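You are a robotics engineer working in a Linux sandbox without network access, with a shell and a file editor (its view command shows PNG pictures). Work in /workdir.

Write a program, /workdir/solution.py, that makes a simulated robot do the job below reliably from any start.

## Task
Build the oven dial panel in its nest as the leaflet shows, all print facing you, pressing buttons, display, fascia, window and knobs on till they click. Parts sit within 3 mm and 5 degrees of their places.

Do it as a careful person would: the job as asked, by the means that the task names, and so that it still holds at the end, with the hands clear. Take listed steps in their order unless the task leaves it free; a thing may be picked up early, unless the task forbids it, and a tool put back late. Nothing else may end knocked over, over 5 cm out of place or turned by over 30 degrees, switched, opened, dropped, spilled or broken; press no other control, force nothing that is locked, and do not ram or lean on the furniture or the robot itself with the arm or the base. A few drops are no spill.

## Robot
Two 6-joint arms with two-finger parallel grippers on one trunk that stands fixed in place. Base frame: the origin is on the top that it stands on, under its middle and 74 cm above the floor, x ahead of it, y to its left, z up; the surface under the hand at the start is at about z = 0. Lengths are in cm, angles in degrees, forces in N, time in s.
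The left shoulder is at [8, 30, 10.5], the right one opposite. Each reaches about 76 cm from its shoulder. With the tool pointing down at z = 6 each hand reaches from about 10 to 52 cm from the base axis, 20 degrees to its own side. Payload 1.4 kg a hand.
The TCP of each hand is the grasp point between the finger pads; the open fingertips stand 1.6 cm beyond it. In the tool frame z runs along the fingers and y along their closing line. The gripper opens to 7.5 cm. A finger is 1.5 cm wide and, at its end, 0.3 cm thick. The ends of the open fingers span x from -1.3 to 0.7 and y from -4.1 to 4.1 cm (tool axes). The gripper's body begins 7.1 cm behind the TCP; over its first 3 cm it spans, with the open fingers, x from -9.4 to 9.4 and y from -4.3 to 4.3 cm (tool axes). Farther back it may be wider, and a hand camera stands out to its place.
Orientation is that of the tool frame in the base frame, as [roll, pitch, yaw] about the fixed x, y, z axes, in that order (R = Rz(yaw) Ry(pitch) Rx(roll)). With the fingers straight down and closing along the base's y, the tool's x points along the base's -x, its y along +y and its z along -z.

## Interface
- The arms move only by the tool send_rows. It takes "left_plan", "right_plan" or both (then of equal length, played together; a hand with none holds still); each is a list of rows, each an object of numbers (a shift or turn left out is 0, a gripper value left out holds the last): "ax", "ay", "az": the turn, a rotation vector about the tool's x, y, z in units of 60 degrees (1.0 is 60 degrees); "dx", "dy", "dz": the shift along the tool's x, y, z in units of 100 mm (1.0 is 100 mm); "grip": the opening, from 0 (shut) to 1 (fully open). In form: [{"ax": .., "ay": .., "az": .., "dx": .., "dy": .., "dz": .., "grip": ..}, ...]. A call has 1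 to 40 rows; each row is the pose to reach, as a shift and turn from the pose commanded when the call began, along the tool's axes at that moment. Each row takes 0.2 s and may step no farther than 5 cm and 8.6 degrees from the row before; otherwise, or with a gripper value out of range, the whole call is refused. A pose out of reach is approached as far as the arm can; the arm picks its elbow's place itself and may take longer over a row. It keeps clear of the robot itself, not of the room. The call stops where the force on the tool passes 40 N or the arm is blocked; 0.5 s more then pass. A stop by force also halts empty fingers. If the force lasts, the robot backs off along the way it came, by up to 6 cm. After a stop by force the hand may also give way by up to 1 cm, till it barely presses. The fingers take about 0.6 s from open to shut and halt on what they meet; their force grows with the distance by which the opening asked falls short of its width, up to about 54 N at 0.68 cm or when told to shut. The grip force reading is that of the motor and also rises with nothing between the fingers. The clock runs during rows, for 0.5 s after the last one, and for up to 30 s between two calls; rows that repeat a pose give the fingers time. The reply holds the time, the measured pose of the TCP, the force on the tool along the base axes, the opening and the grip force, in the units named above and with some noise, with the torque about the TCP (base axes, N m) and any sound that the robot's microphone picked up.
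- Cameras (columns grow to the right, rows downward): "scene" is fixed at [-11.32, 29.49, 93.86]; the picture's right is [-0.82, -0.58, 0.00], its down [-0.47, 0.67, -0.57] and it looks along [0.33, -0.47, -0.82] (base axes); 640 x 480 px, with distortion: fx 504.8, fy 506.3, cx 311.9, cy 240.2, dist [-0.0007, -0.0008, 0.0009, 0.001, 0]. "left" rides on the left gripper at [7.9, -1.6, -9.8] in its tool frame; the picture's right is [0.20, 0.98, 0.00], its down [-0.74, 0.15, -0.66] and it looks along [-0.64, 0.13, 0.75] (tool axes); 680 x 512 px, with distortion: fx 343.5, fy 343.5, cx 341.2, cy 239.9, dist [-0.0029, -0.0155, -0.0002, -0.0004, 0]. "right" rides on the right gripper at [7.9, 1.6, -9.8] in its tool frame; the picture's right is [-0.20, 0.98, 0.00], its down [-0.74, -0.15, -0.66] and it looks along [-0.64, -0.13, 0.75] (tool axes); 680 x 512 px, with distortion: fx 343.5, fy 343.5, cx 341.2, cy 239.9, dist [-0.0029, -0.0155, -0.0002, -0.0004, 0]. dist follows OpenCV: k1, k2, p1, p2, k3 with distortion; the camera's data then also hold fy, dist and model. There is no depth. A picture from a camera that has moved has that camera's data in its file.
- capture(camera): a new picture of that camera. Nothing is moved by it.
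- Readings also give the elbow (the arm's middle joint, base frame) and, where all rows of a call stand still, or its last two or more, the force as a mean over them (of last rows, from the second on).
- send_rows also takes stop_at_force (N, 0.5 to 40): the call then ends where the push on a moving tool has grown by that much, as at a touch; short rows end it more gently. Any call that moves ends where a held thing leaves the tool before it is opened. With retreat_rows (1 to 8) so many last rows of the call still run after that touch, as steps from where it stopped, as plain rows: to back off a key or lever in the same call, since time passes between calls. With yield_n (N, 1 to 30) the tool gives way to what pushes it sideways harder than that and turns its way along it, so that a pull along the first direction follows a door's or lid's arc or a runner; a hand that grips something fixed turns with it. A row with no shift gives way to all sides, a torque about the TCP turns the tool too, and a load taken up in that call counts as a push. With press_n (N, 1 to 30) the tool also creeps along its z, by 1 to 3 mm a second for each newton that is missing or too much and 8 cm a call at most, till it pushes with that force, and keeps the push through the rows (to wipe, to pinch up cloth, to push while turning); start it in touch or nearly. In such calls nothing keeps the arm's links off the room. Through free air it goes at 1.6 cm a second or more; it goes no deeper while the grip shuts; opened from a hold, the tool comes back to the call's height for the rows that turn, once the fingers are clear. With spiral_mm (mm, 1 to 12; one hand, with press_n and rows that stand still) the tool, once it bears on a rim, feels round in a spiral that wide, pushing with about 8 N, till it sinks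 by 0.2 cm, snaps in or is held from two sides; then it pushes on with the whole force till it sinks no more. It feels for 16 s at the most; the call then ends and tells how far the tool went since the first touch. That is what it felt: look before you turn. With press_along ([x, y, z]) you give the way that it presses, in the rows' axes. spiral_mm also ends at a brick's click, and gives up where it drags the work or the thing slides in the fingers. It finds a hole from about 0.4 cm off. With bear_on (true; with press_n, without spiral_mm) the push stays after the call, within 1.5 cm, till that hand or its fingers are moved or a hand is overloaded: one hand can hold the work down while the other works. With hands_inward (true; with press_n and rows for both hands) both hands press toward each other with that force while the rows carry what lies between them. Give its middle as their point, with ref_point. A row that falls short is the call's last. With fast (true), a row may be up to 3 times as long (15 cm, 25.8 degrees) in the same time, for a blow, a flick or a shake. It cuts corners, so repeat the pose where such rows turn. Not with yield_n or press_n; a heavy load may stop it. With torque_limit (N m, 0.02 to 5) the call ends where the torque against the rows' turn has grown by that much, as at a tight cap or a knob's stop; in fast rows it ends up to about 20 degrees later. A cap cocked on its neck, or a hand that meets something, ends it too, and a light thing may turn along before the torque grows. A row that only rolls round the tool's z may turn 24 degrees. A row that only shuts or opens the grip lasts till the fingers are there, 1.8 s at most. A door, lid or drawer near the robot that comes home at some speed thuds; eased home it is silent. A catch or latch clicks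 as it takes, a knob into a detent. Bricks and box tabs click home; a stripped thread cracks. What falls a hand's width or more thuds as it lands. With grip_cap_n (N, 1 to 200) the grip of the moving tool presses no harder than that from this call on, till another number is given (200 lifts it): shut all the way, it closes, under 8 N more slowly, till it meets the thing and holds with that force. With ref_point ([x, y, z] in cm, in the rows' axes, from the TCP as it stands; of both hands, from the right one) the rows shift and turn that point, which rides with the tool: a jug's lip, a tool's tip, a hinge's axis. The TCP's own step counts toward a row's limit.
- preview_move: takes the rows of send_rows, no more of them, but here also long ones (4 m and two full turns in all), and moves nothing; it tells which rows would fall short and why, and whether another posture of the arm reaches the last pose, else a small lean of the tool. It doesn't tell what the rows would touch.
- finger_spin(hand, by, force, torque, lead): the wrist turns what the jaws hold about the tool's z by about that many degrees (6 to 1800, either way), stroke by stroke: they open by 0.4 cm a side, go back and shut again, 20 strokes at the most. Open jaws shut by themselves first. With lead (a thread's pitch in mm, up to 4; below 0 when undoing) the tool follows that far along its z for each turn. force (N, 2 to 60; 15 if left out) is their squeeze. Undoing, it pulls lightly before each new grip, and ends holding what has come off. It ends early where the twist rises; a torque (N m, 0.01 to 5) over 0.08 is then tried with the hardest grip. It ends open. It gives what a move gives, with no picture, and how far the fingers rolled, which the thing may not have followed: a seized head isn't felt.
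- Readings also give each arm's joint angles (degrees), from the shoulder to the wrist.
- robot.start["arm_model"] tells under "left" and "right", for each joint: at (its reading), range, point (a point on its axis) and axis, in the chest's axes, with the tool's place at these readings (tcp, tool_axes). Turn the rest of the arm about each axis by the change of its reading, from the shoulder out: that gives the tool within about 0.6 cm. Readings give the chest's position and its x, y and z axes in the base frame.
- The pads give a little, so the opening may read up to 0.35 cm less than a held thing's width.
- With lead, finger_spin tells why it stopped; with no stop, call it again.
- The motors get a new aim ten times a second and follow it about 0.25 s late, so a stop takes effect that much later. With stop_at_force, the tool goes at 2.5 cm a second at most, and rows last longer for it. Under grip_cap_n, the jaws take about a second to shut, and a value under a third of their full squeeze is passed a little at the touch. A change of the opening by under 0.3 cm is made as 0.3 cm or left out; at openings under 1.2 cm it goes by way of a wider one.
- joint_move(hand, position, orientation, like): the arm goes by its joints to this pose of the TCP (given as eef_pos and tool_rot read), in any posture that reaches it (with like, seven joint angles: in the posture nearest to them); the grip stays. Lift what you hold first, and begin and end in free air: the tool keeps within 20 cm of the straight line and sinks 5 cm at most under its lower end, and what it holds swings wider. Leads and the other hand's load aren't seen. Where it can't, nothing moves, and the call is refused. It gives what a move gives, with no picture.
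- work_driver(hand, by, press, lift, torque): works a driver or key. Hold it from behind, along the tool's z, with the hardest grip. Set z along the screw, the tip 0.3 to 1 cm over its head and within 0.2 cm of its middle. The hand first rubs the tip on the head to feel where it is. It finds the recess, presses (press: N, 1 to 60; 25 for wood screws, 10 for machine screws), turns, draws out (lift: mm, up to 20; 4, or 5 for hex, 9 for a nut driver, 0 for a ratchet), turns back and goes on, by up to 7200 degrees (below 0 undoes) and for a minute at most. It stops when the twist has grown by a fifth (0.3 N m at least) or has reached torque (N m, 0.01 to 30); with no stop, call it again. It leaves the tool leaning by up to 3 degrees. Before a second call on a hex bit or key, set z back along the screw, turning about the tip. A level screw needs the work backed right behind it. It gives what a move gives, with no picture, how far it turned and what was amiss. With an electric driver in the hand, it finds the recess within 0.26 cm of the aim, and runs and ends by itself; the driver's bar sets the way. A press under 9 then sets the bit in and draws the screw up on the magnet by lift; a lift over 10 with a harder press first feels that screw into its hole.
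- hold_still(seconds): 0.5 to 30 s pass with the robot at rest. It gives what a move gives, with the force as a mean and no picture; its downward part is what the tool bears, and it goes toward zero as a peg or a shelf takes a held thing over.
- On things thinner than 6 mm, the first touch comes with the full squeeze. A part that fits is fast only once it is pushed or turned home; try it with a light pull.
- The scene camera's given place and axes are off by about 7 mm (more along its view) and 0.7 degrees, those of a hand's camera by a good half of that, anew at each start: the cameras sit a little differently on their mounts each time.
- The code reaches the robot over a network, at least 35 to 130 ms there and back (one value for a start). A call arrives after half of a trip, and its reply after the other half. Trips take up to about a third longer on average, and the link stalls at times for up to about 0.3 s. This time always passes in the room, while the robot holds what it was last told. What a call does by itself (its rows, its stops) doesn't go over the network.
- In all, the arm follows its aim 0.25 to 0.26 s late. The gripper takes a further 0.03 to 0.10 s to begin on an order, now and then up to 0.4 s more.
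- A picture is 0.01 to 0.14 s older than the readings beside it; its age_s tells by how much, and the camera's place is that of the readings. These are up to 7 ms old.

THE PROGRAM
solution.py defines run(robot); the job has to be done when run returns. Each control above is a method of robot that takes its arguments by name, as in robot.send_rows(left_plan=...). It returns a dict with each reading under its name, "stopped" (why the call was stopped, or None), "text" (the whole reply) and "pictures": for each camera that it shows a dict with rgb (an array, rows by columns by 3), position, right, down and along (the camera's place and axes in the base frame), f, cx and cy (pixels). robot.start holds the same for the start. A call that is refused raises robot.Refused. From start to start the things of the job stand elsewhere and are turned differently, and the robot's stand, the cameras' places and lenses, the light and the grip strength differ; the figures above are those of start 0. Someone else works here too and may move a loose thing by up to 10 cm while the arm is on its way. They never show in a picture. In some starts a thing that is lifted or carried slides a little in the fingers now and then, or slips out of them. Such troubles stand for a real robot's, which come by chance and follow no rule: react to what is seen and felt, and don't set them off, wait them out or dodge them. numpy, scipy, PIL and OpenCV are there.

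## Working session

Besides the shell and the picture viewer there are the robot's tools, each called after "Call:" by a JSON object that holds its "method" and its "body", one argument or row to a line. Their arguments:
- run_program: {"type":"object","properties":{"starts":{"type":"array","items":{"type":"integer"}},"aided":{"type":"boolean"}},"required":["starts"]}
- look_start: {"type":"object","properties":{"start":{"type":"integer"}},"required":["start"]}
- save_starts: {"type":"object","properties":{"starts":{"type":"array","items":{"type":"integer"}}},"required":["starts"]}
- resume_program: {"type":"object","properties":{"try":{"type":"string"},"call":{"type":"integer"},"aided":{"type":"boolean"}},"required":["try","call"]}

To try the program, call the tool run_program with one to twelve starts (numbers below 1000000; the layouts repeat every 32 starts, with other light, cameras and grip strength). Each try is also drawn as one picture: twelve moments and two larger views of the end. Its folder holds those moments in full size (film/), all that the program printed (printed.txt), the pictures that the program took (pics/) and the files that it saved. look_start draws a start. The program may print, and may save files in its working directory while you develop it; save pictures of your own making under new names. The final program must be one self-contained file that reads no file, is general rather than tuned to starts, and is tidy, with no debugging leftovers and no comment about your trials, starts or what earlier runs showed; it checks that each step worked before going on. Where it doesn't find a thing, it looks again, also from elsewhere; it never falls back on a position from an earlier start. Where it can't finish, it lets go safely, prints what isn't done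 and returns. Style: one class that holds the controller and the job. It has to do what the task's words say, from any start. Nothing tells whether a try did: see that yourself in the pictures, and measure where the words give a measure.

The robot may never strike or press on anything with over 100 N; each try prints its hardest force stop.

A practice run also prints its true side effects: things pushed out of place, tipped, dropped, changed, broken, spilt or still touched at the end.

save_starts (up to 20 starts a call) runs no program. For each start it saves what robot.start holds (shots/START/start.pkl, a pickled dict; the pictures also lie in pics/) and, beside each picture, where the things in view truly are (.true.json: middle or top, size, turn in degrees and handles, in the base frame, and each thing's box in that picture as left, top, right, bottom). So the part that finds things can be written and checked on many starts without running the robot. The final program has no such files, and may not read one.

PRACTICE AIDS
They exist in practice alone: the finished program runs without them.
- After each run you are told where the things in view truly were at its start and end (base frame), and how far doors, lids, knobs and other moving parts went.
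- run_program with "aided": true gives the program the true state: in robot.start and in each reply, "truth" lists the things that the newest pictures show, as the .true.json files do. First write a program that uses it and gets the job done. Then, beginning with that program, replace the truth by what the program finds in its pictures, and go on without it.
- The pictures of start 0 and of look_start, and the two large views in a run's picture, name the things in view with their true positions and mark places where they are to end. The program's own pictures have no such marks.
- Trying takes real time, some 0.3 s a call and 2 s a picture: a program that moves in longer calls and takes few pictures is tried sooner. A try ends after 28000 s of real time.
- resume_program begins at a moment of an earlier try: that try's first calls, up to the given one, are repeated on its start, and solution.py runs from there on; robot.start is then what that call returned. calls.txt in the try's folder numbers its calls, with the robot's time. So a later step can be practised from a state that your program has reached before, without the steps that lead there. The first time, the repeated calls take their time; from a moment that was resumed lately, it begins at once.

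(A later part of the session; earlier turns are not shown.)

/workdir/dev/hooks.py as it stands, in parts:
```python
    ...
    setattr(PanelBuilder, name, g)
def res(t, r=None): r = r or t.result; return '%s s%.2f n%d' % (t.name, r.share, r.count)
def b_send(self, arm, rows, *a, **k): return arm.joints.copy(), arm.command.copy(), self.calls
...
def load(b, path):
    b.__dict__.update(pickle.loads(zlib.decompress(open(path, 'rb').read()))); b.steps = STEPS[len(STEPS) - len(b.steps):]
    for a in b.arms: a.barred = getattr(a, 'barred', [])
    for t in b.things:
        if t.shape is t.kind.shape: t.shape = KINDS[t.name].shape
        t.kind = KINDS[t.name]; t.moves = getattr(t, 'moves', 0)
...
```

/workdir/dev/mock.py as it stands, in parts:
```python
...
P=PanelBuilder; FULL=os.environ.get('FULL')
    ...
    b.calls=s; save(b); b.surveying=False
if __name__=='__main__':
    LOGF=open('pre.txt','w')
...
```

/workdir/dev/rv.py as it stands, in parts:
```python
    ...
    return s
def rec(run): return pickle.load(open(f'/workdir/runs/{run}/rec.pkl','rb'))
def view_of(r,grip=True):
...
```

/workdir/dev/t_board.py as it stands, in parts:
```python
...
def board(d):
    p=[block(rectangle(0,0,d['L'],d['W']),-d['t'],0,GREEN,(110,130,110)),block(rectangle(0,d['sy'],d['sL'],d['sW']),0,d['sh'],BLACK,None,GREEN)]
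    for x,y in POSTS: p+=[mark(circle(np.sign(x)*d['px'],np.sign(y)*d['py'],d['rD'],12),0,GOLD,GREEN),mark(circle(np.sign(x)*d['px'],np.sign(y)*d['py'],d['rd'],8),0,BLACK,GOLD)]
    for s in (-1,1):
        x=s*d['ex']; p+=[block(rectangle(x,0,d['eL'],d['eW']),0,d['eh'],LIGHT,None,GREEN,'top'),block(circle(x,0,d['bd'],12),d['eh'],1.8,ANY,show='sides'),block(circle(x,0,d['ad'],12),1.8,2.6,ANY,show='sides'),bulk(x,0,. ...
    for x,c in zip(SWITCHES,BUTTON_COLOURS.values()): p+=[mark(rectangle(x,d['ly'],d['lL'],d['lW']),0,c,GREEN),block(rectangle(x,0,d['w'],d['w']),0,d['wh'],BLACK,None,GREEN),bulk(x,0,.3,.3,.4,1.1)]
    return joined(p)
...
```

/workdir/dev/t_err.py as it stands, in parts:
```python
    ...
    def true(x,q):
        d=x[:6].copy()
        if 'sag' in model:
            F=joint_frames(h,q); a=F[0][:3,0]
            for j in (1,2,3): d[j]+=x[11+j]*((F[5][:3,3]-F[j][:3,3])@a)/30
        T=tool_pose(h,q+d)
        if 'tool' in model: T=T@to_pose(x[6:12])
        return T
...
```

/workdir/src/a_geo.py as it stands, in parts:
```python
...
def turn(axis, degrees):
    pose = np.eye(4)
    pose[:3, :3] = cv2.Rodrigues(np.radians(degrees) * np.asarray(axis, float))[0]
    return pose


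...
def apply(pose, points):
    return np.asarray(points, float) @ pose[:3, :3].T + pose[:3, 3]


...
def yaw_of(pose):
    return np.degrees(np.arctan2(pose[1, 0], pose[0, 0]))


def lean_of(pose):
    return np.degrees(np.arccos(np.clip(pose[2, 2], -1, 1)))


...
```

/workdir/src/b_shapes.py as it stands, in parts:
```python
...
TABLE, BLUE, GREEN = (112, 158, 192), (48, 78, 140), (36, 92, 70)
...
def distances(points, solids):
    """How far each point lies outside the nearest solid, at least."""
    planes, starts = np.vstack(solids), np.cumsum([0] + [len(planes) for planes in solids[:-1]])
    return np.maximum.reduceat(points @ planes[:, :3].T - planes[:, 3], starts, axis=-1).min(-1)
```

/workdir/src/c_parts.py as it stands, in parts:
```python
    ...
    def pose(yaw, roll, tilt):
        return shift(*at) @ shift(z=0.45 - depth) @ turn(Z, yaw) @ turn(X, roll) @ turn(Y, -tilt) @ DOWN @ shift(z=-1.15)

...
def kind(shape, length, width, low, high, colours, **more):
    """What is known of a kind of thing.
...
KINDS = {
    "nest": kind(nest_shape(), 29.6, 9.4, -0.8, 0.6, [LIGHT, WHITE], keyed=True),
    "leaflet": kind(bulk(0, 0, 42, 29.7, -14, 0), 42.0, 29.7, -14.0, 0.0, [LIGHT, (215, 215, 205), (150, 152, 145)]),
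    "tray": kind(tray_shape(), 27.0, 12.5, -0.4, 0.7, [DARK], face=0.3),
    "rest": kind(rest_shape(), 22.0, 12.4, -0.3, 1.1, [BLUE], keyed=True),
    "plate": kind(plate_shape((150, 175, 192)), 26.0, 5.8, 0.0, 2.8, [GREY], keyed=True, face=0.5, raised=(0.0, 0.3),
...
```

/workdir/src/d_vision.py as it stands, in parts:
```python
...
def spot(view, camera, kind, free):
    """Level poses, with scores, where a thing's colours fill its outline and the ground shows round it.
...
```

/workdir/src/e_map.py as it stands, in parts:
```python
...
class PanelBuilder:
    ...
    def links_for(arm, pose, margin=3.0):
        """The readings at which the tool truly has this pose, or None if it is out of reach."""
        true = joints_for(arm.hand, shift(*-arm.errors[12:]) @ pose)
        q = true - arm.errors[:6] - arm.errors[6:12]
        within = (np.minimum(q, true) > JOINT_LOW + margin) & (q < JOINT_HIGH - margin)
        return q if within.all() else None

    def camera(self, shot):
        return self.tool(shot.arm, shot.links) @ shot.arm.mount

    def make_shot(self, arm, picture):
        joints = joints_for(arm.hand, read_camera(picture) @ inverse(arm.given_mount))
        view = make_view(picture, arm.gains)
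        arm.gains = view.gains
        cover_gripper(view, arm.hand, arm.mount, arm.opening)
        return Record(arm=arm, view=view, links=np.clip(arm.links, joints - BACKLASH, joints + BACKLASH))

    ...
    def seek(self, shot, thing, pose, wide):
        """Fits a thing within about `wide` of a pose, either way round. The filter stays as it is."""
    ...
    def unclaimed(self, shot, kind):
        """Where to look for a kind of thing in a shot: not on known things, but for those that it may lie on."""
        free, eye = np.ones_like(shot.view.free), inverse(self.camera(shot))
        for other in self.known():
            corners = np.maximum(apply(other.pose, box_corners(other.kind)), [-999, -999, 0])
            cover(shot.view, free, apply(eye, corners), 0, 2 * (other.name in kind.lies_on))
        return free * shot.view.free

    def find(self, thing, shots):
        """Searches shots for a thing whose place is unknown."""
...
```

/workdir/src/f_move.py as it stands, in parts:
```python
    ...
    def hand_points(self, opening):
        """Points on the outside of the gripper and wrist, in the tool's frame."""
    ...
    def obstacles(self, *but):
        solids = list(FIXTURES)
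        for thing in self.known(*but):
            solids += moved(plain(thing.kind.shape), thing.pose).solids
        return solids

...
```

```bash
cd /workdir/dev; grep -v TEXT /tmp/mock/log24.txt | grep -E "take |set down|TIGHT|STEP" | cut -c1-150; sed -n 1,12p /workdir/runs/014_start24/log.txt | cut -c1-900; python - <<'E'
import json,glob
for f in sorted(glob.glob('/workdir/shots/24/pics/*scene*.true.json')):
    for t in json.load(open(f)) if isinstance(json.load(open(f)),list) else json.load(open(f)).get('things',[]):
        print({k:v for k,v in t.items() if k!='box'})
E
```

```text
STEP plate [0. 0. 0.] call 0 clock 133.3 real 0 cpu 31
  take plate [14.43  2.95 -0.02] left tilt 0 w 5.8 cost 0.0 q [-77.  15. 111.  51.   1. -16.] call 0
STEP spacer [-10.    1.4   2.1] call 24 clock 0 real 0 cpu 31
  take spacer [ 26.79 -41.71   2.2 ] right tilt 0 w 1.2 cost 0.0 q [-29.   8. 119.  53.  -0.  -3.] call 24
STEP spacer [-10.   -1.4   2.1] call 51 clock 0 real 1 cpu 32
  take spacer [ 26.17 -37.94   2.2 ] right tilt 0 w 1.2 cost 0.0 q [-20.   3. 125.  53.  -1.   3.] call 51
STEP spacer [10.   1.4  2.1] call 79 clock 0 real 1 cpu 32
  take spacer [ 25.59 -34.18   2.2 ] right tilt 0 w 1.2 cost 0.0 q [-12.  -0. 128.  53.  -1.  -5.] call 79
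STEP spacer [10.  -1.4  2.1] call 104 clock 0 real 1 cpu 33
  take spacer [ 24.96 -30.4    2.2 ] right tilt 0 w 1.2 cost 0.0 q [ -1.  -3. 130.  53.  -1.  -1.] call 104
STEP board [0.   0.   2.26] call 128 clock 0 real 1 cpu 33
  take board [30.19 30.42  1.37] left tilt 0 w 3.8 cost 0.0 q [  3.   7. 119.  53.   1.  11.] call 128
STEP red [-7.7   0.    4.48] call 151 clock 0 real 2 cpu 33
  take red [ 21.78 -43.17   2.2 ] right tilt 0 w 1.4 cost 0.0 q [-37.   1. 127.  53.  -1.   5.] call 151
STEP orange [-5.9   0.    4.48] call 177 clock 0 real 2 cpu 33
  take orange [ 19.78 -31.23   2.2 ] right tilt 0 w 1.4 cost 1.6 q [  6. -18. 143.  56.  -1.  37.] call 177
STEP yellow [-4.1   0.    4.48] call 202 clock 0 real 2 cpu 33
  take yellow [ 23.02 -51.05   2.2 ] right tilt 0 w 1.4 cost 0.0 q [-49.  14. 112.  55.  -1.   2.] call 202
STEP white [4.1  0.   4.48] call 225 clock 0 real 2 cpu 34
  take white [ 21.09 -39.12   2.2 ] right tilt 0 w 1.4 cost 0.2 q [-30.  -6. 133.  53.  -1.  -2.] call 225
STEP blue [5.9  0.   4.48] call 248 clock 0 real 3 cpu 34
  take blue [ 22.39 -47.13   2.2 ] right tilt 0 w 1.4 cost 0.0 q [-45.   7. 120.  54.  -1.  -2.] call 248
STEP green [7.7  0.   4.48] call 269 clock 0 real 3 cpu 34
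  take green [ 20.44 -35.22   2.2 ] right tilt 0 w 1.4 cost 0.8 q [ -9. -14. 140.  55.  -1.  37.] call 269
STEP display [0.   0.   3.71] call 291 clock 0 real 3 cpu 34
  take display [60.32 23.83  1.26] left tilt 30 w 2.2 cost 1.7 q [  0.  46.  68.  35. -20.   5.] call 291
  set down at [16.54 -2.54  1.4 ] 30
STEP display [0.   0.   3.71] call 310 clock 0 real 5 cpu 36
  take display [16.54 -2.54  1.3 ] left tilt 0 w 2.2 cost 0.6 q [-66.  17. 108.  53.   1.  96.] call 310
    TIGHT ROUTE -0.6
    TIGHT ROUTE -0.0
STEP fascia [0.  0.  4.1] call 330 clock 0 real 8 cpu 40
  take fascia [ 50.27 -44.79   3.3 ] right tilt 15 w 5.8 cost 0.2 q [-18.  43.  66.  59.   7.  28.] call 330
  set down at [ 40.54 -41.54   3.3 ] -90
STEP fascia [0.  0.  4.1] call 349 clock 0 real 9 cpu 41
  take fascia [ 40.54 -41.54   3.2 ] right tilt 0 w 5.8 cost 0.2 q [-12.  22. 101.  58.  -1. 100.] call 349
STEP window [0.  0.  4.8] call 370 clock 0 real 10 cpu 41
HITCH there is no way to take the window call 370 shot 68 in build>advance>plan
STEP window [0.  0.  4.8] call 372 clock 0 real 10 cpu 41
HITCH there is no way to take the window call 372 shot 68 in build>advance>plan
SURVEY call 0 shot 0
  leaflet 48.9,-4.0,-93 c149 s0; tray 23.9,-40.6,99 c70 s90; rest 34.9,30.4,-86 c53 s65; plate 14.4,3.0,-93 c60 s84; fascia 50.3,-44.8,13 c73 s79; board 30.2,30.4,-77 c53 s64; window 38.9,26.3,94 c51 s97; display 60.3,23.8,174 c78 s67; red 21.8,-43.2,0 c90 s87; orange 19.8,-31.2,-0 c56 s94; yellow 23.0,-51.0,-0 c91 s89; white 21.1,-39.1,-0 c79 s80; blue 22.4,-47.1,-0 c86 s76; green 20.4,-35.2,0 c87 s81; knob 27.4,-45.8,0 c67 s63; knob 28.2,-50.4,0 c69 s54; spacer 26.2,-37.9,-0 c84 s68; spacer 25.0,-30.4,-0 c83 s68; spacer 25.6,-34.2,-0 c66 s74; spacer 26.8,-41.7,-0 c85 s58
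STEP plate [0. 0. 0.] call 51 clock 133.3 real 233 cpu 56
  take plate [14.43  2.95 -0.02] left tilt 0 w 5.8 cost 0.0 q [-77.  15. 111.  51.   1. -16.] call 51
      #23 nest s0.84 n172 True moved [-0.07 -0.37  0.05 -0.97 -0.02 -0.09]
      #23 accept plate s0.53 n125 [14.63  1.21 -0.06] yaw -93.5 lean 0.0
    REPLAN
STEP plate [0. 0. 0.] call 54 clock 148.1 real 244 cpu 57
  take plate [14.63  1.21 -0.06] left tilt 0 w 5.8 cost 0.0 q [-77.  19. 107.  52.   1. -16.] call 54
      #24 nest s0.78 n147 True moved [-0.07 -0.05  0.17 -0.65 -0.    0.07]
      #24 accept plate s0.53 n118 [14.52  1.28 -0.04] yaw -93.4 lean 0.0
      #25 nest s0.77 n134 True moved [ 0.13 -0.    0.04 -0.52 -0.22 -0.02]
{'name': 'grey back plate', 'centre': [14.6, 2.7, 1.4], 'size': [26.0, 5.8, 2.8], 'yaw': -93.0, 'tilt': 0, 'foot_top_z': [0.0, 2.8]}
{'name': 'dial board', 'centre': [30.3, 30.3, 3.1], 'size': [24.8, 4.6, 3.3], 'yaw': -77.0, 'tilt': 0, 'foot_top_z': [1.4, 4.7]}
{'name': 'brass spacer', 'centre': [24.9, -30.4, 1.3], 'size': [1.2, 1.2, 1.8], 'yaw': -81.0, 'tilt': 0, 'foot_top_z': [0.4, 2.2]}
{'name': 'brass spacer', 'centre': [25.6, -34.1, 1.3], 'size': [1.2, 1.2, 1.8], 'yaw': -81.0, 'tilt': 0, 'foot_top_z': [0.4, 2.2]}
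{'name': 'brass spacer', 'centre': [26.2, -37.9, 1.3], 'size': [1.2, 1.2, 1.8], 'yaw': -81.0, 'tilt': 0, 'foot_top_z': [0.4, 2.2]}
{'name': 'brass spacer', 'centre': [26.8, -41.6, 1.3], 'size': [1.2, 1.2, 1.8], 'yaw': -81.0, 'tilt': 0, 'foot_top_z': [0.4, 2.2]}
{'name': 'red button', 'centre': [21.7, -43.0, 1.3], 'size': [1.4, 1.4, 1.8], 'yaw': -81.0, 'tilt': 0, 'foot_top_z': [0.4, 2.2]}
{'name': 'orange button', 'centre': [19.8, -31.2, 1.3], 'size': [1.4, 1.4, 1.8], 'yaw': -81.0, 'tilt': 0, 'foot_top_z': [0.4, 2.2]}
{'name': 'yellow button', 'centre': [23.0, -50.9, 1.3], 'size': [1.4, 1.4, 1.8], 'yaw': -81.0, 'tilt': 0, 'foot_top_z': [0.4, 2.2]}
{'name': 'white button', 'centre': [21.1, -39.1, 1.3], 'size': [1.4, 1.4, 1.8], 'yaw': -81.0, 'tilt': 0, 'foot_top_z': [0.4, 2.2]}
{'name': 'blue button', 'centre': [22.4, -47.0, 1.3], 'size': [1.4, 1.4, 1.8], 'yaw': -81.0, 'tilt': 0, 'foot_top_z': [0.4, 2.2]}
{'name': 'green button', 'centre': [20.4, -35.1, 1.3], 'size': [1.4, 1.4, 1.8], 'yaw': -81.0, 'tilt': 0, 'foot_top_z': [0.4, 2.2]}
{'name': 'silver-topped knob', 'centre': [27.4, -45.7, 1.3], 'size': [2.8, 2.8, 1.8], 'yaw': -81.0, 'tilt': 0, 'foot_top_z': [0.4, 2.2]}
{'name': 'silver-topped knob', 'centre': [28.2, -50.3, 1.3], 'size': [2.8, 2.8, 1.8], 'yaw': -81.0, 'tilt': 0, 'foot_top_z': [0.4, 2.2]}
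{'name': 'digit display', 'centre': [60.2, 23.4, 0.6], 'size': [5.0, 2.2, 1.4], 'yaw': 174.0, 'tilt': 20, 'foot_top_z': [-0.5, 1.6]}
{'name': 'black fascia', 'centre': [50.1, -44.7, 1.7], 'size': [26.0, 5.8, 3.3], 'yaw': 12.0, 'tilt': 0, 'foot_top_z': [0.0, 3.3]}
```

```bash
cd /workdir/dev; cat > t_w.py <<'E'
import sys,os
src=open('/workdir/dev/mock.py').read().split("if __name__")[0]
exec(src)
LOGF=open('pre.txt','w')
b=P.__new__(P); load(b,'/workdir/runs/014_start24/state51.pkl')
w=b.named['window']; print(w.pose, b.named['rest'].pose)
b.board.pose=None
solids=b.obstacles(w)
for arm in b.arms:
  for grip in w.kind.grips:
    pts=np.vstack([b.hand_points(min(grip.width+m,7.5)) for m in (0,1.5)])
    for yaw in (0,180):
        tool=w.pose@turn(Z,yaw)@grip.pose
        l=b.links_for(arm,tool)
        if l is not None: print(arm.hand,grip.tilt,grip.width,yaw,l.round(),distances(apply(tool,pts),solids).min(),apply(tool,pts)[:,2].min())
E
python t_w.py
```

```text
[[-0.07 -1.    0.   38.86]
 [ 1.   -0.07  0.   26.3 ]
 [-0.    0.    1.    0.91]
 [ 0.    0.    0.    1.  ]] [[ 0.07  1.    0.   34.91]
 [-1.    0.07 -0.   30.43]
 [-0.   -0.    1.    0.3 ]
 [ 0.    0.    0.    1.  ]]
left 42 3.0 0 [ 20.  29. 111.  52. -39.  70.] -0.22540154235672816 0.37025640941868554
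left 42 3.0 180 [-30.  42.  91.  72.  34. -48.] -1.294207307399219 0.3702693739015612
left 30 3.0 0 [ 16.  22. 113.  50. -29.  77.] -0.2158054500172668 0.49095909023654816
left 30 3.0 180 [-26.  33.  97.  65.  26. -55.] -0.21581862172245625 0.4909745445871596
left 15 3.0 0 [  9.  17. 113.  50. -14.  85.] -0.2231343980573044 0.5600257634487429
left 15 3.0 180 [-21.  24. 103.  58.  14. -64.] -0.22273143623480252 0.5600149933918543
left 0 3.0 0 [  1.  15. 112.  52.   1.  94.] -0.19109157873213567 0.459280798542294
left 0 3.0 180 [-14.  18. 107.  53.   1. -71.] -0.19110962963919442 0.45927263236116866
left 15 3.0 0 [ -7.  16. 108.  57.  15. 102.] -0.2211718100077249 0.38920231169387876
left 15 3.0 180 [ -6.  14. 111.  50. -14. -79.] -0.22301094765625606 0.3891973059002649
left 30 3.0 0 [-15.  21. 103.  64.  29. 113.] -0.08570084222488444 0.35456603597204195
left 30 3.0 180 [  2.  14. 112.  50. -29. -87.] -0.08568778838181856 0.35456453170250257
left 42 3.0 180 [  9.  17. 112.  53. -41. -96.] -0.05367184489412108 0.2922515454245669
left 15 5.8 180 [-4. 39. 79. 74. -2.  9.] -0.07313723839153496 0.5600813297521829
left 0 5.8 180 [-5. 24. 98. 56.  1. 10.] -0.0716006654255743 0.4593335401702552
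left 15 5.8 180 [ -7.  11. 116.  37.   3.  11.] -0.07178784882966482 0.38925162494432963
left 30 5.8 180 [ -9.  -1. 132.  17.   7.  12.] -0.07134019098674926 0.3546115507812122
left 42 5.8 180 [-10.  -8. 145.   0.  10.  12.] -0.05376317404754344 0.29231536165472316
```

```bash
cd /workdir/dev; cat > t_sv.py <<'E'
"""replay first sweep of runs: python t_sv.py 014_start24 ..."""
import sys,os,json
exec(open('/workdir/dev/mock.py').read().split("if __name__")[0])
LOGF=open('pre.txt','w')
def replay(run,n=10):
    s=int(run.split('start')[1]); start=pickle.load(open(f'/workdir/shots/{s%32}/start.pkl','rb')); R=pickle.load(open(f'/workdir/runs/{run}/rec.pkl','rb'))
    b=P(Record(start=start)); b.calls=0; b.surveying=True; shots=[]
    for r in R[:n]:
        arm=b.arms[r['hand']=='right']; arm.mount=r['mount']; arm.opening=r['opening']; arm.links=r['links']
        shots.append(b.make_shot(arm,dict(r['meta'],rgb=cv2.imdecode(r['jpg'],1))))
    return b,shots
if __name__=='__main__':
  for run in sys.argv[2:]:
    b,shots=replay(run); out=[]
    for th in b.things:
        if sys.argv[1]!='all' and th.name not in sys.argv[1].split(','): continue
        (b.find_leaflet if th.name=='leaflet' else b.find)(th,shots)
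        out.append('%s%s c%.0f s%.0f'%(th.name[:3],'' if th.pose is not None else ' MISSING '+str(th.hint),th.best.colour*100,th.best.share*100))
    print(run,'; '.join(out),flush=True)
E
(python t_sv.py nest,tray,rest 014_start24 014_start4 013_start1 013_start12 013_start0 013_start2 > /tmp/a.txt &) ; python t_sv.py nest,tray,rest 013_start3 013_start6 013_start7 013_start9 013_start26 013_start29; sleep 3; cat /tmp/a.txt; grep -h -A1 ^SURVEY ../runs/013_start{1,12}/log.txt | cut -c1-1000
```

```text
013_start3 nes c65 s88; tra c58 s91; res c68 s81
013_start6 nes c70 s81; tra c78 s76; res c81 s88
013_start7 nes c64 s76; tra c61 s88; res c66 s85
013_start9 nes c72 s91; tra c72 s86; res c79 s92
013_start26 nes c79 s88; tra c68 s87; res c64 s72
013_start29 nes c70 s83; tra c78 s77; res c81 s87
014_start24 nes c76 s90; tra c69 s91; res c53 s63
014_start4 nes c73 s93; tra c68 s88; res c42 s69
013_start1 nes c75 s89; tra c69 s89; res MISSING [43.75 59.26  0.29] c44 s38
013_start12 nes c67 s84; tra c65 s90; res c81 s93
013_start0 nes c83 s90; tra c65 s89; res c47 s71
013_start2 nes c75 s91; tra c73 s88; res c71 s84
SURVEY call 0 shot 0
  leaflet 58.3,25.2,-90 c162 s0; tray 27.3,-9.2,110 c69 s87; rest MISSING; plate 16.8,52.1,-151 c79 s68; fascia 47.9,-13.1,84 c64 s77; board 35.1,60.7,-90 c48 s66; window 44.0,54.9,94 c59 s89; display MISSING; red 25.5,-12.0,-0 c82 s91; orange 21.3,-0.7,0 c69 s82; yellow 28.2,-19.6,-0 c84 s88; white 24.1,-8.2,0 c69 s76; blue 26.9,-15.8,-0 c84 s86; green 22.7,-4.5,0 c84 s85; knob 33.2,-18.0,0 c64 s68; knob 31.6,-13.6,0 c62 s57; spacer 28.8,-6.1,0 c80 s67; spacer 30.1,-9.7,-0 c79 s67; spacer 27.5,-2.5,0 c85 s58; spacer 26.2,1.1,0 c68 s61
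--
SURVEY call 117 shot 47
  leaflet 58.3,25.2,-90 c162 s0; tray 27.4,-9.4,110 c70 s86; rest MISSING; plate 55.3,87.4,179 c61 s56; fascia 47.8,-13.3,84 c63 s78; board 34.9,60.9,-89 c48 s66; window 43.3,54.8,94 c52 s94; display MISSING; red 25.5,-12.2,0 c83 s93; orange 21.3,-0.8,0 c62 s79; yellow 28.3,-19.7,-0 c83 s88; white 23.9,-8.3,0 c69 s79; blue 26.8,-15.9,-0 c84 s83; green 22.7,-4.6,0 c84 s86; knob 33.2,-18.1,0 c75 s61; knob 31.6,-13.7,0 c62 s62; spacer 30.1,-9.8,-0 c79 s70; spacer 28.8,-6.2,0 c85 s64; spacer 27.5,-2.5,-0 c85 s56; spacer 26.2,1.1,0 c83 s55
--
SURVEY call 227 shot 93
  leaflet 58.3,25.2,-90 c162 s0; tray 27.4,-9.1,110 c70 s88; rest MISSING; plate 58.4,88.4,-1 c52 s58; fascia 47.8,-13.2,84 c63 s78; board 35.0,61.0,-89 c49 s68; window 43.2,54.7,94 c49 s94; display MISSING; red 25.4,-12.1,-0 c84 s91; orange 21.3,-0.8,0 c61 s83; yellow 28.3,-19.7,-0 c84 s88; white 23.7,-8.3,0 c69 s74; blue 26.8,-15.9,-0 c83 s86; green 22.6,-4.5,0 c84 s87; knob 33.2,-18.1,0 c64 s68; knob 31.6,-13.7,-0 c62 s59; spacer 30.1,-9.8,-0 c84 s69; spacer 28.8,-6.2,0 c77 s69; spacer 27.5,-2.5,-0 c83 s59; spacer 26.2,1.1,-0 c86 s55
--
SURVEY call 321 shot 135
  leaflet 58.3,25.2,-90 c162 s0; tray 27.5,-9.4,110 c70 s87; rest MISSING; plate 54.2,87.4,-1 c63 s56; fascia 47.9,-13.2,84 c63 s77; board 34.9,60.8,-90 c49 s67; window 43.3,54.6,94 c50 s94; display MISSING; red 25.4,-12.2,-0 c80 s91; orange 21.3,-0.8,0 c62 s82; yellow 28.2,-19.7,-0 c83 s87; white 24.0,-8.4,0 c69 s74; blue 26.8,-16.0,0 c79 s86; green 22.7,-4.6,0 c82 s85; knob 33.2,-18.1,0 c64 s71; knob 31.6,-13.7,0 c63 s59; spacer 28.7,-6.2,0 c85 s70; spacer 30.1,-9.9,-0 c84 s69; spacer 27.5,-2.5,-0 c83 s57; spacer 26.2,1.0,-0 c83 s55
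--
SURVEY call 431 shot 181
  leaflet 58.3,25.2,-90 c162 s0; tray 27.5,-9.4,110 c70 s87; rest MISSING; plate 32.6,-39.5,180 c43 s74; fascia 47.8,-13.2,84 c63 s77; board 34.9,60.8,-89 c49 s67; window 43.3,54.7,94 c50 s94; display MISSING; red 25.4,-12.2,-0 c82 s91; orange 21.2,-0.8,0 c64 s80; yellow 28.3,-19.7,-0 c84 s87; white 23.9,-8.3,0 c69 s72; blue 26.8,-16.0,-0 c84 s86; green 22.6,-4.6,0 c82 s84; knob 33.2,-18.1,0 c65 s64; knob 31.6,-13.7,0 c63 s59; spacer 30.1,-9.8,-0 c82 s70; spacer 28.8,-6.3,0 c84 s71; spacer 27.5,-2.7,-0 c81 s58; spacer 26.2,1.0,-0 c77 s57
--
SURVEY call 532 shot 224
  leaflet 58.3,25.2,-90 c162 s0; tray 27.5,-9.4,110 c70 s85; rest MISSING; plate 56.1,87.0,-1 c62 s54; fascia 47.9,-13.2,84 c62 s78; board 34.9,60.7,-89 c41 s72; window 43.3,54.6,94 c50 s94; display MISSING; red 25.4,-12.2,-0 c82 s92; orange 21.3,-0.8,-0 c64 s83; yellow 28.3,-19.8,-0 c83 s86; white 23.7,-8.4,0 c70 s76; blue 26.8,-15.9,-0 c83 s85; green 22.6,-4.6,-0 c82 s87; knob 33.2,-18.1,0 c64 s65; knob 31.5,-13.7,-0 c64 s57; spacer 28.8,-6.2,0 c82 s73; spacer 30.1,-9.8,-0 c82 s70; spacer 26.2,1.1,-0 c73 s60; spacer 27.6,-2.6,0 c78 s59
--
SURVEY call 0 shot 0
  leaflet 57.2,28.4,-84 c147 s0; tray 18.9,-6.7,79 c65 s91; rest 38.8,59.0,-92 c81 s93; plate 19.4,62.3,97 c87 s68; fascia 52.3,-9.1,13 c51 s81; board 32.2,33.9,-171 c66 s69; window 42.5,54.6,88 c44 s89; display 27.3,61.9,-118 c82 s83; red 15.8,-8.1,0 c75 s88; orange 18.1,3.6,0 c80 s91; yellow 14.2,-15.9,-0 c83 s79; white 19.9,-12.0,0 c71 s52; blue 15.1,-12.0,-0 c86 s80; green 17.4,-0.3,0 c85 s91; knob 19.3,-17.2,0 c75 s57; knob MISSING; spacer 21.0,-8.5,-0 c72 s72; spacer 23.3,2.7,0 c58 s78; spacer 21.8,-4.8,0 c66 s70; spacer 22.5,-1.1,0 c71 s59
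--
SURVEY call 143 shot 50
  leaflet 57.2,28.4,-84 c147 s0; tray 18.9,-6.5,79 c64 s91; rest 38.8,59.1,-92 c82 s93; plate 56.6,87.2,179 c59 s62; fascia 52.3,-9.1,13 c51 s82; board 40.8,30.7,-90 c59 s68; window 42.4,54.6,88 c43 s89; display 27.3,62.0,-118 c82 s81; red 15.7,-8.2,-0 c75 s88; orange 18.1,3.6,0 c79 s88; yellow 13.9,-16.2,-0 c84 s81; white 16.3,-4.3,-0 c62 s66; blue 14.7,-12.2,0 c86 s79; green 17.3,-0.3,0 c79 s90; knob 19.2,-17.3,0 c76 s59; knob 20.1,-12.7,0 c72 s56; spacer 23.2,2.7,0 c65 s79; spacer 20.9,-8.6,0 c74 s71; spacer 21.7,-4.9,-0 c64 s70; spacer 22.5,-1.1,0 c75 s63
--
SURVEY call 165 shot 60
  leaflet 57.2,28.4,-84 c147 s0; tray 18.9,-6.5,79 c64 s91; rest 38.8,59.1,-92 c81 s93; plate 58.8,88.2,-1 c58 s59; fascia 52.3,-9.1,13 c52 s82; board 40.8,30.7,-90 c59 s69; window 42.4,54.5,88 c45 s88; display 27.2,61.9,-118 c82 s82; red 15.7,-8.2,0 c76 s88; orange 18.1,3.6,0 c81 s91; yellow 14.1,-16.1,-0 c84 s82; white 16.4,-4.2,-0 c61 s64; blue 14.9,-12.1,0 c85 s79; green 17.3,-0.3,0 c78 s89; knob 19.2,-17.3,0 c75 s57; knob 20.1,-12.7,0 c72 s56; spacer 20.9,-8.6,0 c76 s72; spacer 23.2,2.7,0 c63 s78; spacer 21.7,-4.9,0 c66 s71; spacer 22.5,-1.1,-0 c73 s61
--
SURVEY call 187 shot 70
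  leaflet 57.2,28.4,-84 c147 s0; tray 18.9,-6.5,79 c64 s91; rest 38.8,59.1,-92 c81 s93; plate 58.1,87.8,-1 c60 s60; fascia 52.3,-9.1,13 c51 s82; board 40.8,30.7,-90 c61 s69; window 42.4,54.5,88 c42 s89; display 27.3,62.0,-118 c81 s81; red 15.7,-8.1,0 c76 s87; orange 18.1,3.7,0 c81 s89; yellow 13.9,-16.2,-0 c85 s81; white 16.3,-4.4,-0 c62 s63; blue 14.7,-12.2,0 c85 s81; green 17.3,-0.3,0 c80 s89; knob 19.2,-17.2,0 c74 s58; knob 20.1,-12.7,0 c72 s56; spacer 20.9,-8.6,-0 c73 s72; spacer 23.2,2.7,0 c59 s78; spacer 21.7,-4.9,0 c67 s70; spacer 22.4,-1.1,-0 c79 s59
--
SURVEY call 209 shot 80
  leaflet 57.2,28.4,-84 c147 s0; tray 18.8,-6.7,79 c64 s90; rest 38.8,59.1,-92 c81 s94; plate 58.5,88.0,-1 c58 s59; fascia 52.3,-9.1,13 c52 s81; board 40.8,30.7,-90 c61 s68; window 42.4,54.5,88 c44 s88; display 27.3,61.9,-118 c82 s82; red 15.6,-8.1,-0 c78 s86; orange 18.1,3.7,0 c81 s88; yellow 14.2,-15.9,0 c84 s78; white 16.6,-4.0,-0 c62 s66; blue 15.0,-11.9,0 c86 s82; green 17.3,-0.3,0 c80 s89; knob 19.2,-17.3,0 c74 s57; knob 20.1,-12.7,0 c74 s57; spacer 20.9,-8.6,0 c74 s72; spacer 23.2,2.7,0 c61 s78; spacer 21.7,-4.9,0 c65 s71; spacer 22.4,-1.1,0 c77 s62
--
SURVEY call 231 shot 90
  leaflet 57.2,28.4,-84 c147 s0; tray 18.9,-6.6,79 c64 s91; rest 38.8,59.1,-92 c81 s93; plate MISSING; fascia 52.3,-9.1,13 c52 s82; board 40.8,30.7,-90 c60 s68; window 42.4,54.5,88 c46 s89; display 27.2,61.9,-118 c83 s82; red 15.6,-8.1,-0 c80 s85; orange 18.1,3.6,0 c81 s88; yellow 13.9,-16.2,0 c84 s80; white 16.3,-4.3,-0 c62 s62; blue 14.7,-12.2,0 c86 s80; green 17.3,-0.3,0 c81 s89; knob 20.1,-12.7,0 c73 s56; knob 19.2,-17.3,0 c75 s56; spacer 23.2,2.7,0 c66 s78; spacer 20.9,-8.6,0 c74 s72; spacer 21.7,-4.8,-0 c64 s71; spacer 22.4,-1.1,-0 c73 s59
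```

```bash
cd /workdir/dev; cat rv.py | head -30; python - <<'E'
import json
for s in (1,12):
  for t in json.load(open(f'/workdir/shots/{s}/pics/000_scene.true.json')):
    if any(k in t['name'] for k in ('rest','display','board','window','nest')): print(s,{k:v for k,v in t.items() if k!='box'})
E
python rv.py 013_start1 "0:raw;1:raw;2:raw;3:raw" 0.8
```

```text
"""rv.py RUN_start idx[:name|:raw|:x,y,w,h];.. [scale]  -- draws recorded fits"""
from core import *
def shape_of(name,parts):
    s=KINDS[name.strip('*')].carried if '*' in name else KINDS[name].shape
    if name=='nest' or name=='board' and parts>5:
        own=np.eye(4) if name=='nest' else STEPS[5].seat; L=[s]
        for st in STEPS[0 if name=='nest' else 6:parts]:
            m=moved(KINDS[st.name].fitted,inverse(own)@st.seat); L.append(m if st.base==name and st.name!='board' else plain(m))
        s=joined(L)
    return s
def rec(run): return pickle.load(open(f'/workdir/runs/{run}/rec.pkl','rb'))
def view_of(r,grip=True):
    p=dict(r['meta']); p['rgb']=cv2.imdecode(r['jpg'],1); v=make_view(p,np.ones(3))
    if grip: cover_gripper(v,r['hand'],r['mount'],r['opening'])
    return v
if __name__=='__main__':
    R=rec(sys.argv[1]); sc=float(sys.argv[3]) if len(sys.argv)>3 else 1.3; ims=[]
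    for spec in sys.argv[2].split(';' if ';' in sys.argv[2] or ':' in sys.argv[2] else ','):
        if not spec: continue
        i,*o=spec.split(':'); r=R[int(i)]; raw='raw' in o; v=view_of(r,not raw)
        names=[x for x in o if x.strip('*') in KINDS]; box=[x for x in o if ',' in x]
        items=[] if raw else [(shape_of(f[0],f[4] if isinstance(f[4],int) else 0),f[1]) for f in r['fits'] if not names or f[0] in names]
        im=draw(v,items,sc,crop=bool(names) and not box)
        if box: x,y,w,h=(np.array(box[0].split(','),int)*sc).astype(int); im=im[y:y+h,x:x+w].copy()
        cv2.putText(im,i,(3,14),0,.5,(0,255,255)); ims.append(im)
    sheet(ims)Traceback (most recent call last):
  File "<stdin>", line 4, in <module>
  File "<stdin>", line 4, in <genexpr>
TypeError: string indices must be integers, not 'str'
```

View /workdir/view/a.png

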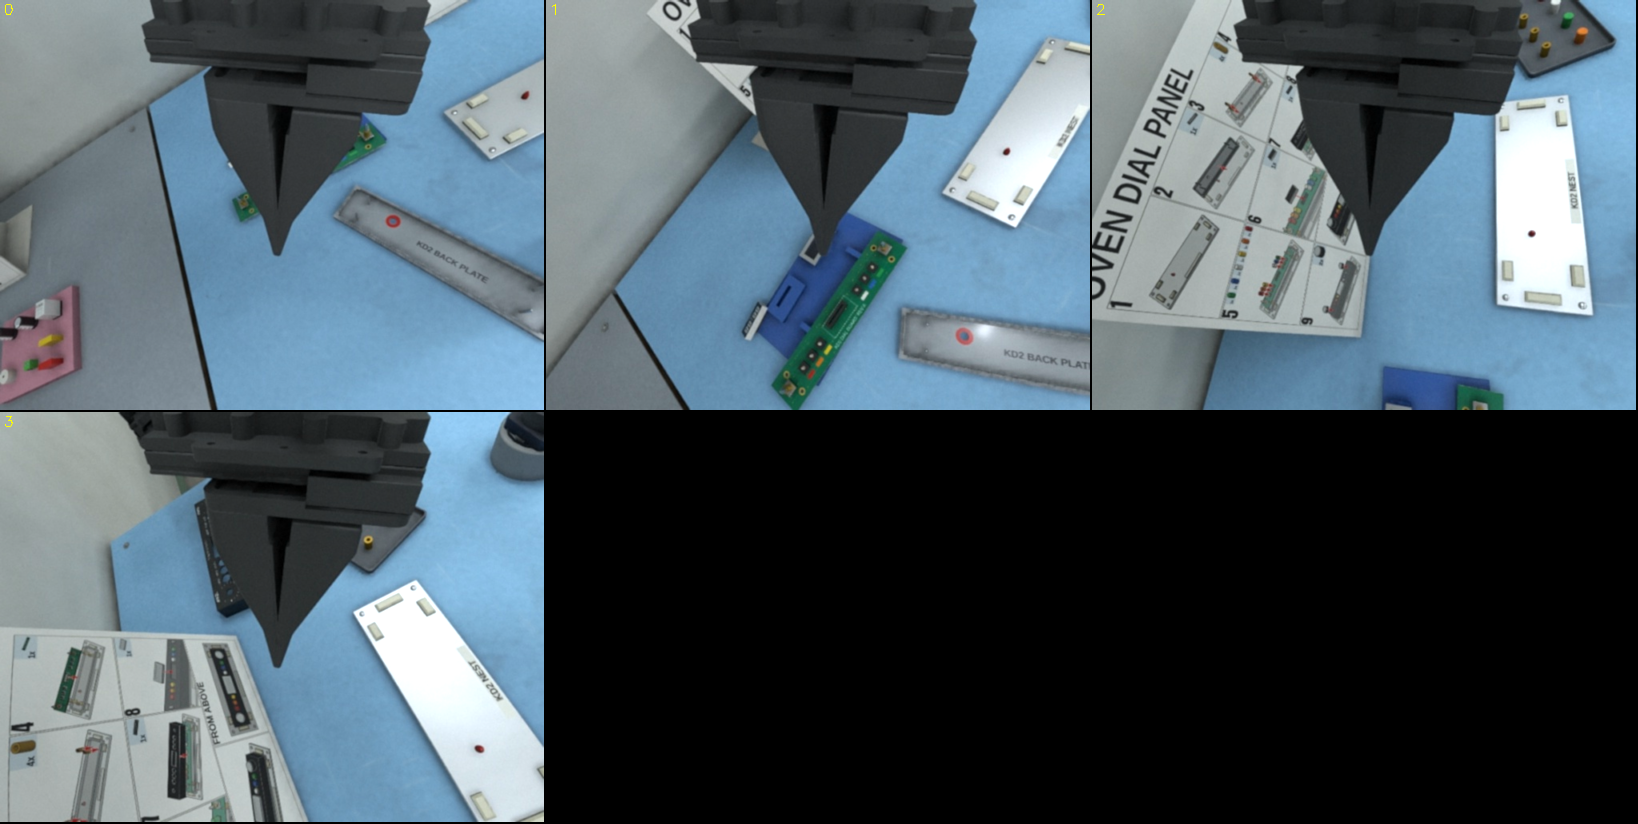

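```bash
cd /workdir/dev; python - <<'E'
import json,numpy as np
def T(s):
    d={}
    for c in ('scene','left','right'):
        j=json.load(open(f'/workdir/shots/{s}/pics/000_{c}.true.json'))
        for t in (j['things'] if isinstance(j,dict) else j): d.setdefault(t['name'],t)
    return d
print(list(T(1)))
for s in range(32):
    d=T(s); x=d.get('digit display')
    if x is None: print(s,'none'); continue
    print(s,x['centre'],x['yaw'],x['tilt'],x['foot_top_z'],end=' | ' if s%2==0 else '\n')
E
```

```text
['grey back plate', 'dial board', 'brass spacer', 'red button', 'orange button', 'yellow button', 'white button', 'blue button', 'green button', 'silver-topped knob', 'black fascia', 'display window']
0 [58.4, 9.6, 0.6] -84.0 20 [-0.5, 1.6] | 1 none
2 none
3 [9.8, 56.3, 0.6] -37.0 20 [-0.5, 1.6]
4 [45.2, 55.6, 0.8] 170.0 24 [-0.5, 2.2] | 5 [40.8, -19.5, 0.6] 69.0 20 [-0.5, 1.6]
6 [62.8, 7.7, 0.6] 121.0 20 [-0.5, 1.6] | 7 [30.9, 31.6, 0.8] 85.0 4 [-0.1, 1.7]
8 [34.1, 54.3, 0.9] 37.0 20 [-0.1, 2.0] | 9 [35.2, 36.6, 0.8] 18.0 17 [-0.5, 2.2]
10 none
11 [39.5, 60.7, 0.8] 90.0 35 [-0.4, 2.0]
12 none
13 [41.9, 21.0, 0.6] 123.0 20 [-0.5, 1.6]
14 [11.7, -13.6, 0.6] 161.0 20 [-0.5, 1.6] | 15 [50.8, 48.1, 0.6] 118.0 20 [-0.5, 1.6]
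16 [37.6, 46.5, 1.3] 96.0 9 [0.2, 2.4] | 17 [54.6, 12.6, 0.6] 112.0 20 [-0.5, 1.6]
18 [38.1, 32.3, 0.6] 113.0 20 [-0.5, 1.6] | 19 [47.5, 27.0, 0.6] 148.0 20 [-0.5, 1.6]
20 [54.4, 41.8, 0.6] -81.0 20 [-0.5, 1.6] | 21 [51.0, 17.7, 0.6] -54.0 20 [-0.5, 1.6]
22 [40.9, 58.8, 0.9] -55.0 20 [-0.1, 2.0] | 23 [53.7, 62.6, 0.6] 160.0 20 [-0.5, 1.6]
24 [60.2, 23.4, 0.6] 174.0 20 [-0.5, 1.6] | 25 [53.4, 56.4, 0.6] -103.0 20 [-0.5, 1.6]
26 [31.0, -2.1, 1.6] -137.0 6 [0.7, 2.4] | 27 [44.0, 59.1, 0.8] -119.0 24 [-0.5, 2.2]
28 [22.0, -12.1, 0.6] -67.0 25 [-0.5, 1.7] | 29 [33.1, 2.5, 1.3] -62.0 7 [0.3, 2.3]
30 [35.0, 31.5, 0.6] 115.0 19 [-0.5, 1.8] | 31 [45.2, 15.6, 0.8] -22.0 19 [-0.5, 2.2]
```

```bash
cd /workdir/dev; cat > t_d.py <<'E'
import sys
exec(open('/workdir/dev/t_sv.py').read().split("if __name__=='__main__':\n  for")[0])
b,shots=replay('013_start1',36)
KINDS['rest'].colours=[BLUE,GREEN]
for n in ('nest','tray','rest','plate','fascia','board','window'):
    th=b.named[n]; b.find(th,shots[:10]); print(n,th.pose is not None and th.pose[:3,3],th.best.colour,th.best.share)
th=b.named['display']; k=th.kind
for i,shot in enumerate(shots):
    for colour,pose in spot(shot.view,b.camera(shot),k,b.unclaimed(shot,k)):
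        if pose[1,3]>55 and pose[1,3]<76:
            r=b.seek(shot,th,pose,.55); P_=b.camera(shot)@r.pose; print(i,'c%.2f'%colour,pose[:2,3],round(yaw_of(pose)),'s%.2f n%d'%(r.share,r.count),P_[:3,3],round(yaw_of(P_)),round(lean_of(P_)))
E
python t_d.py; python rv.py 013_start1 "1:raw:200,320,160,140;10:raw;11:raw;22:raw;23:raw" 0.8
```

```text
nest [28.85 24.53  0.8 ] 0.7501398 0.8885646021059573
tray [27.32 -8.87  0.4 ] 0.68619955 0.8871998594118824
rest False 0.56017274 0.5013597525514992
plate [16.84 51.8  -0.  ] 0.7798781 0.5890080884706499
fascia [ 47.92 -12.75   3.3 ] 0.63285553 0.7552603602371054
board False 0.41835472 0.5668824002544016
window False 0.34193522 0.4063243648376495
25 c0.58 [44.72 68.38] 105 s0.68 n120 [45.21 68.75  1.44] 99 36
```

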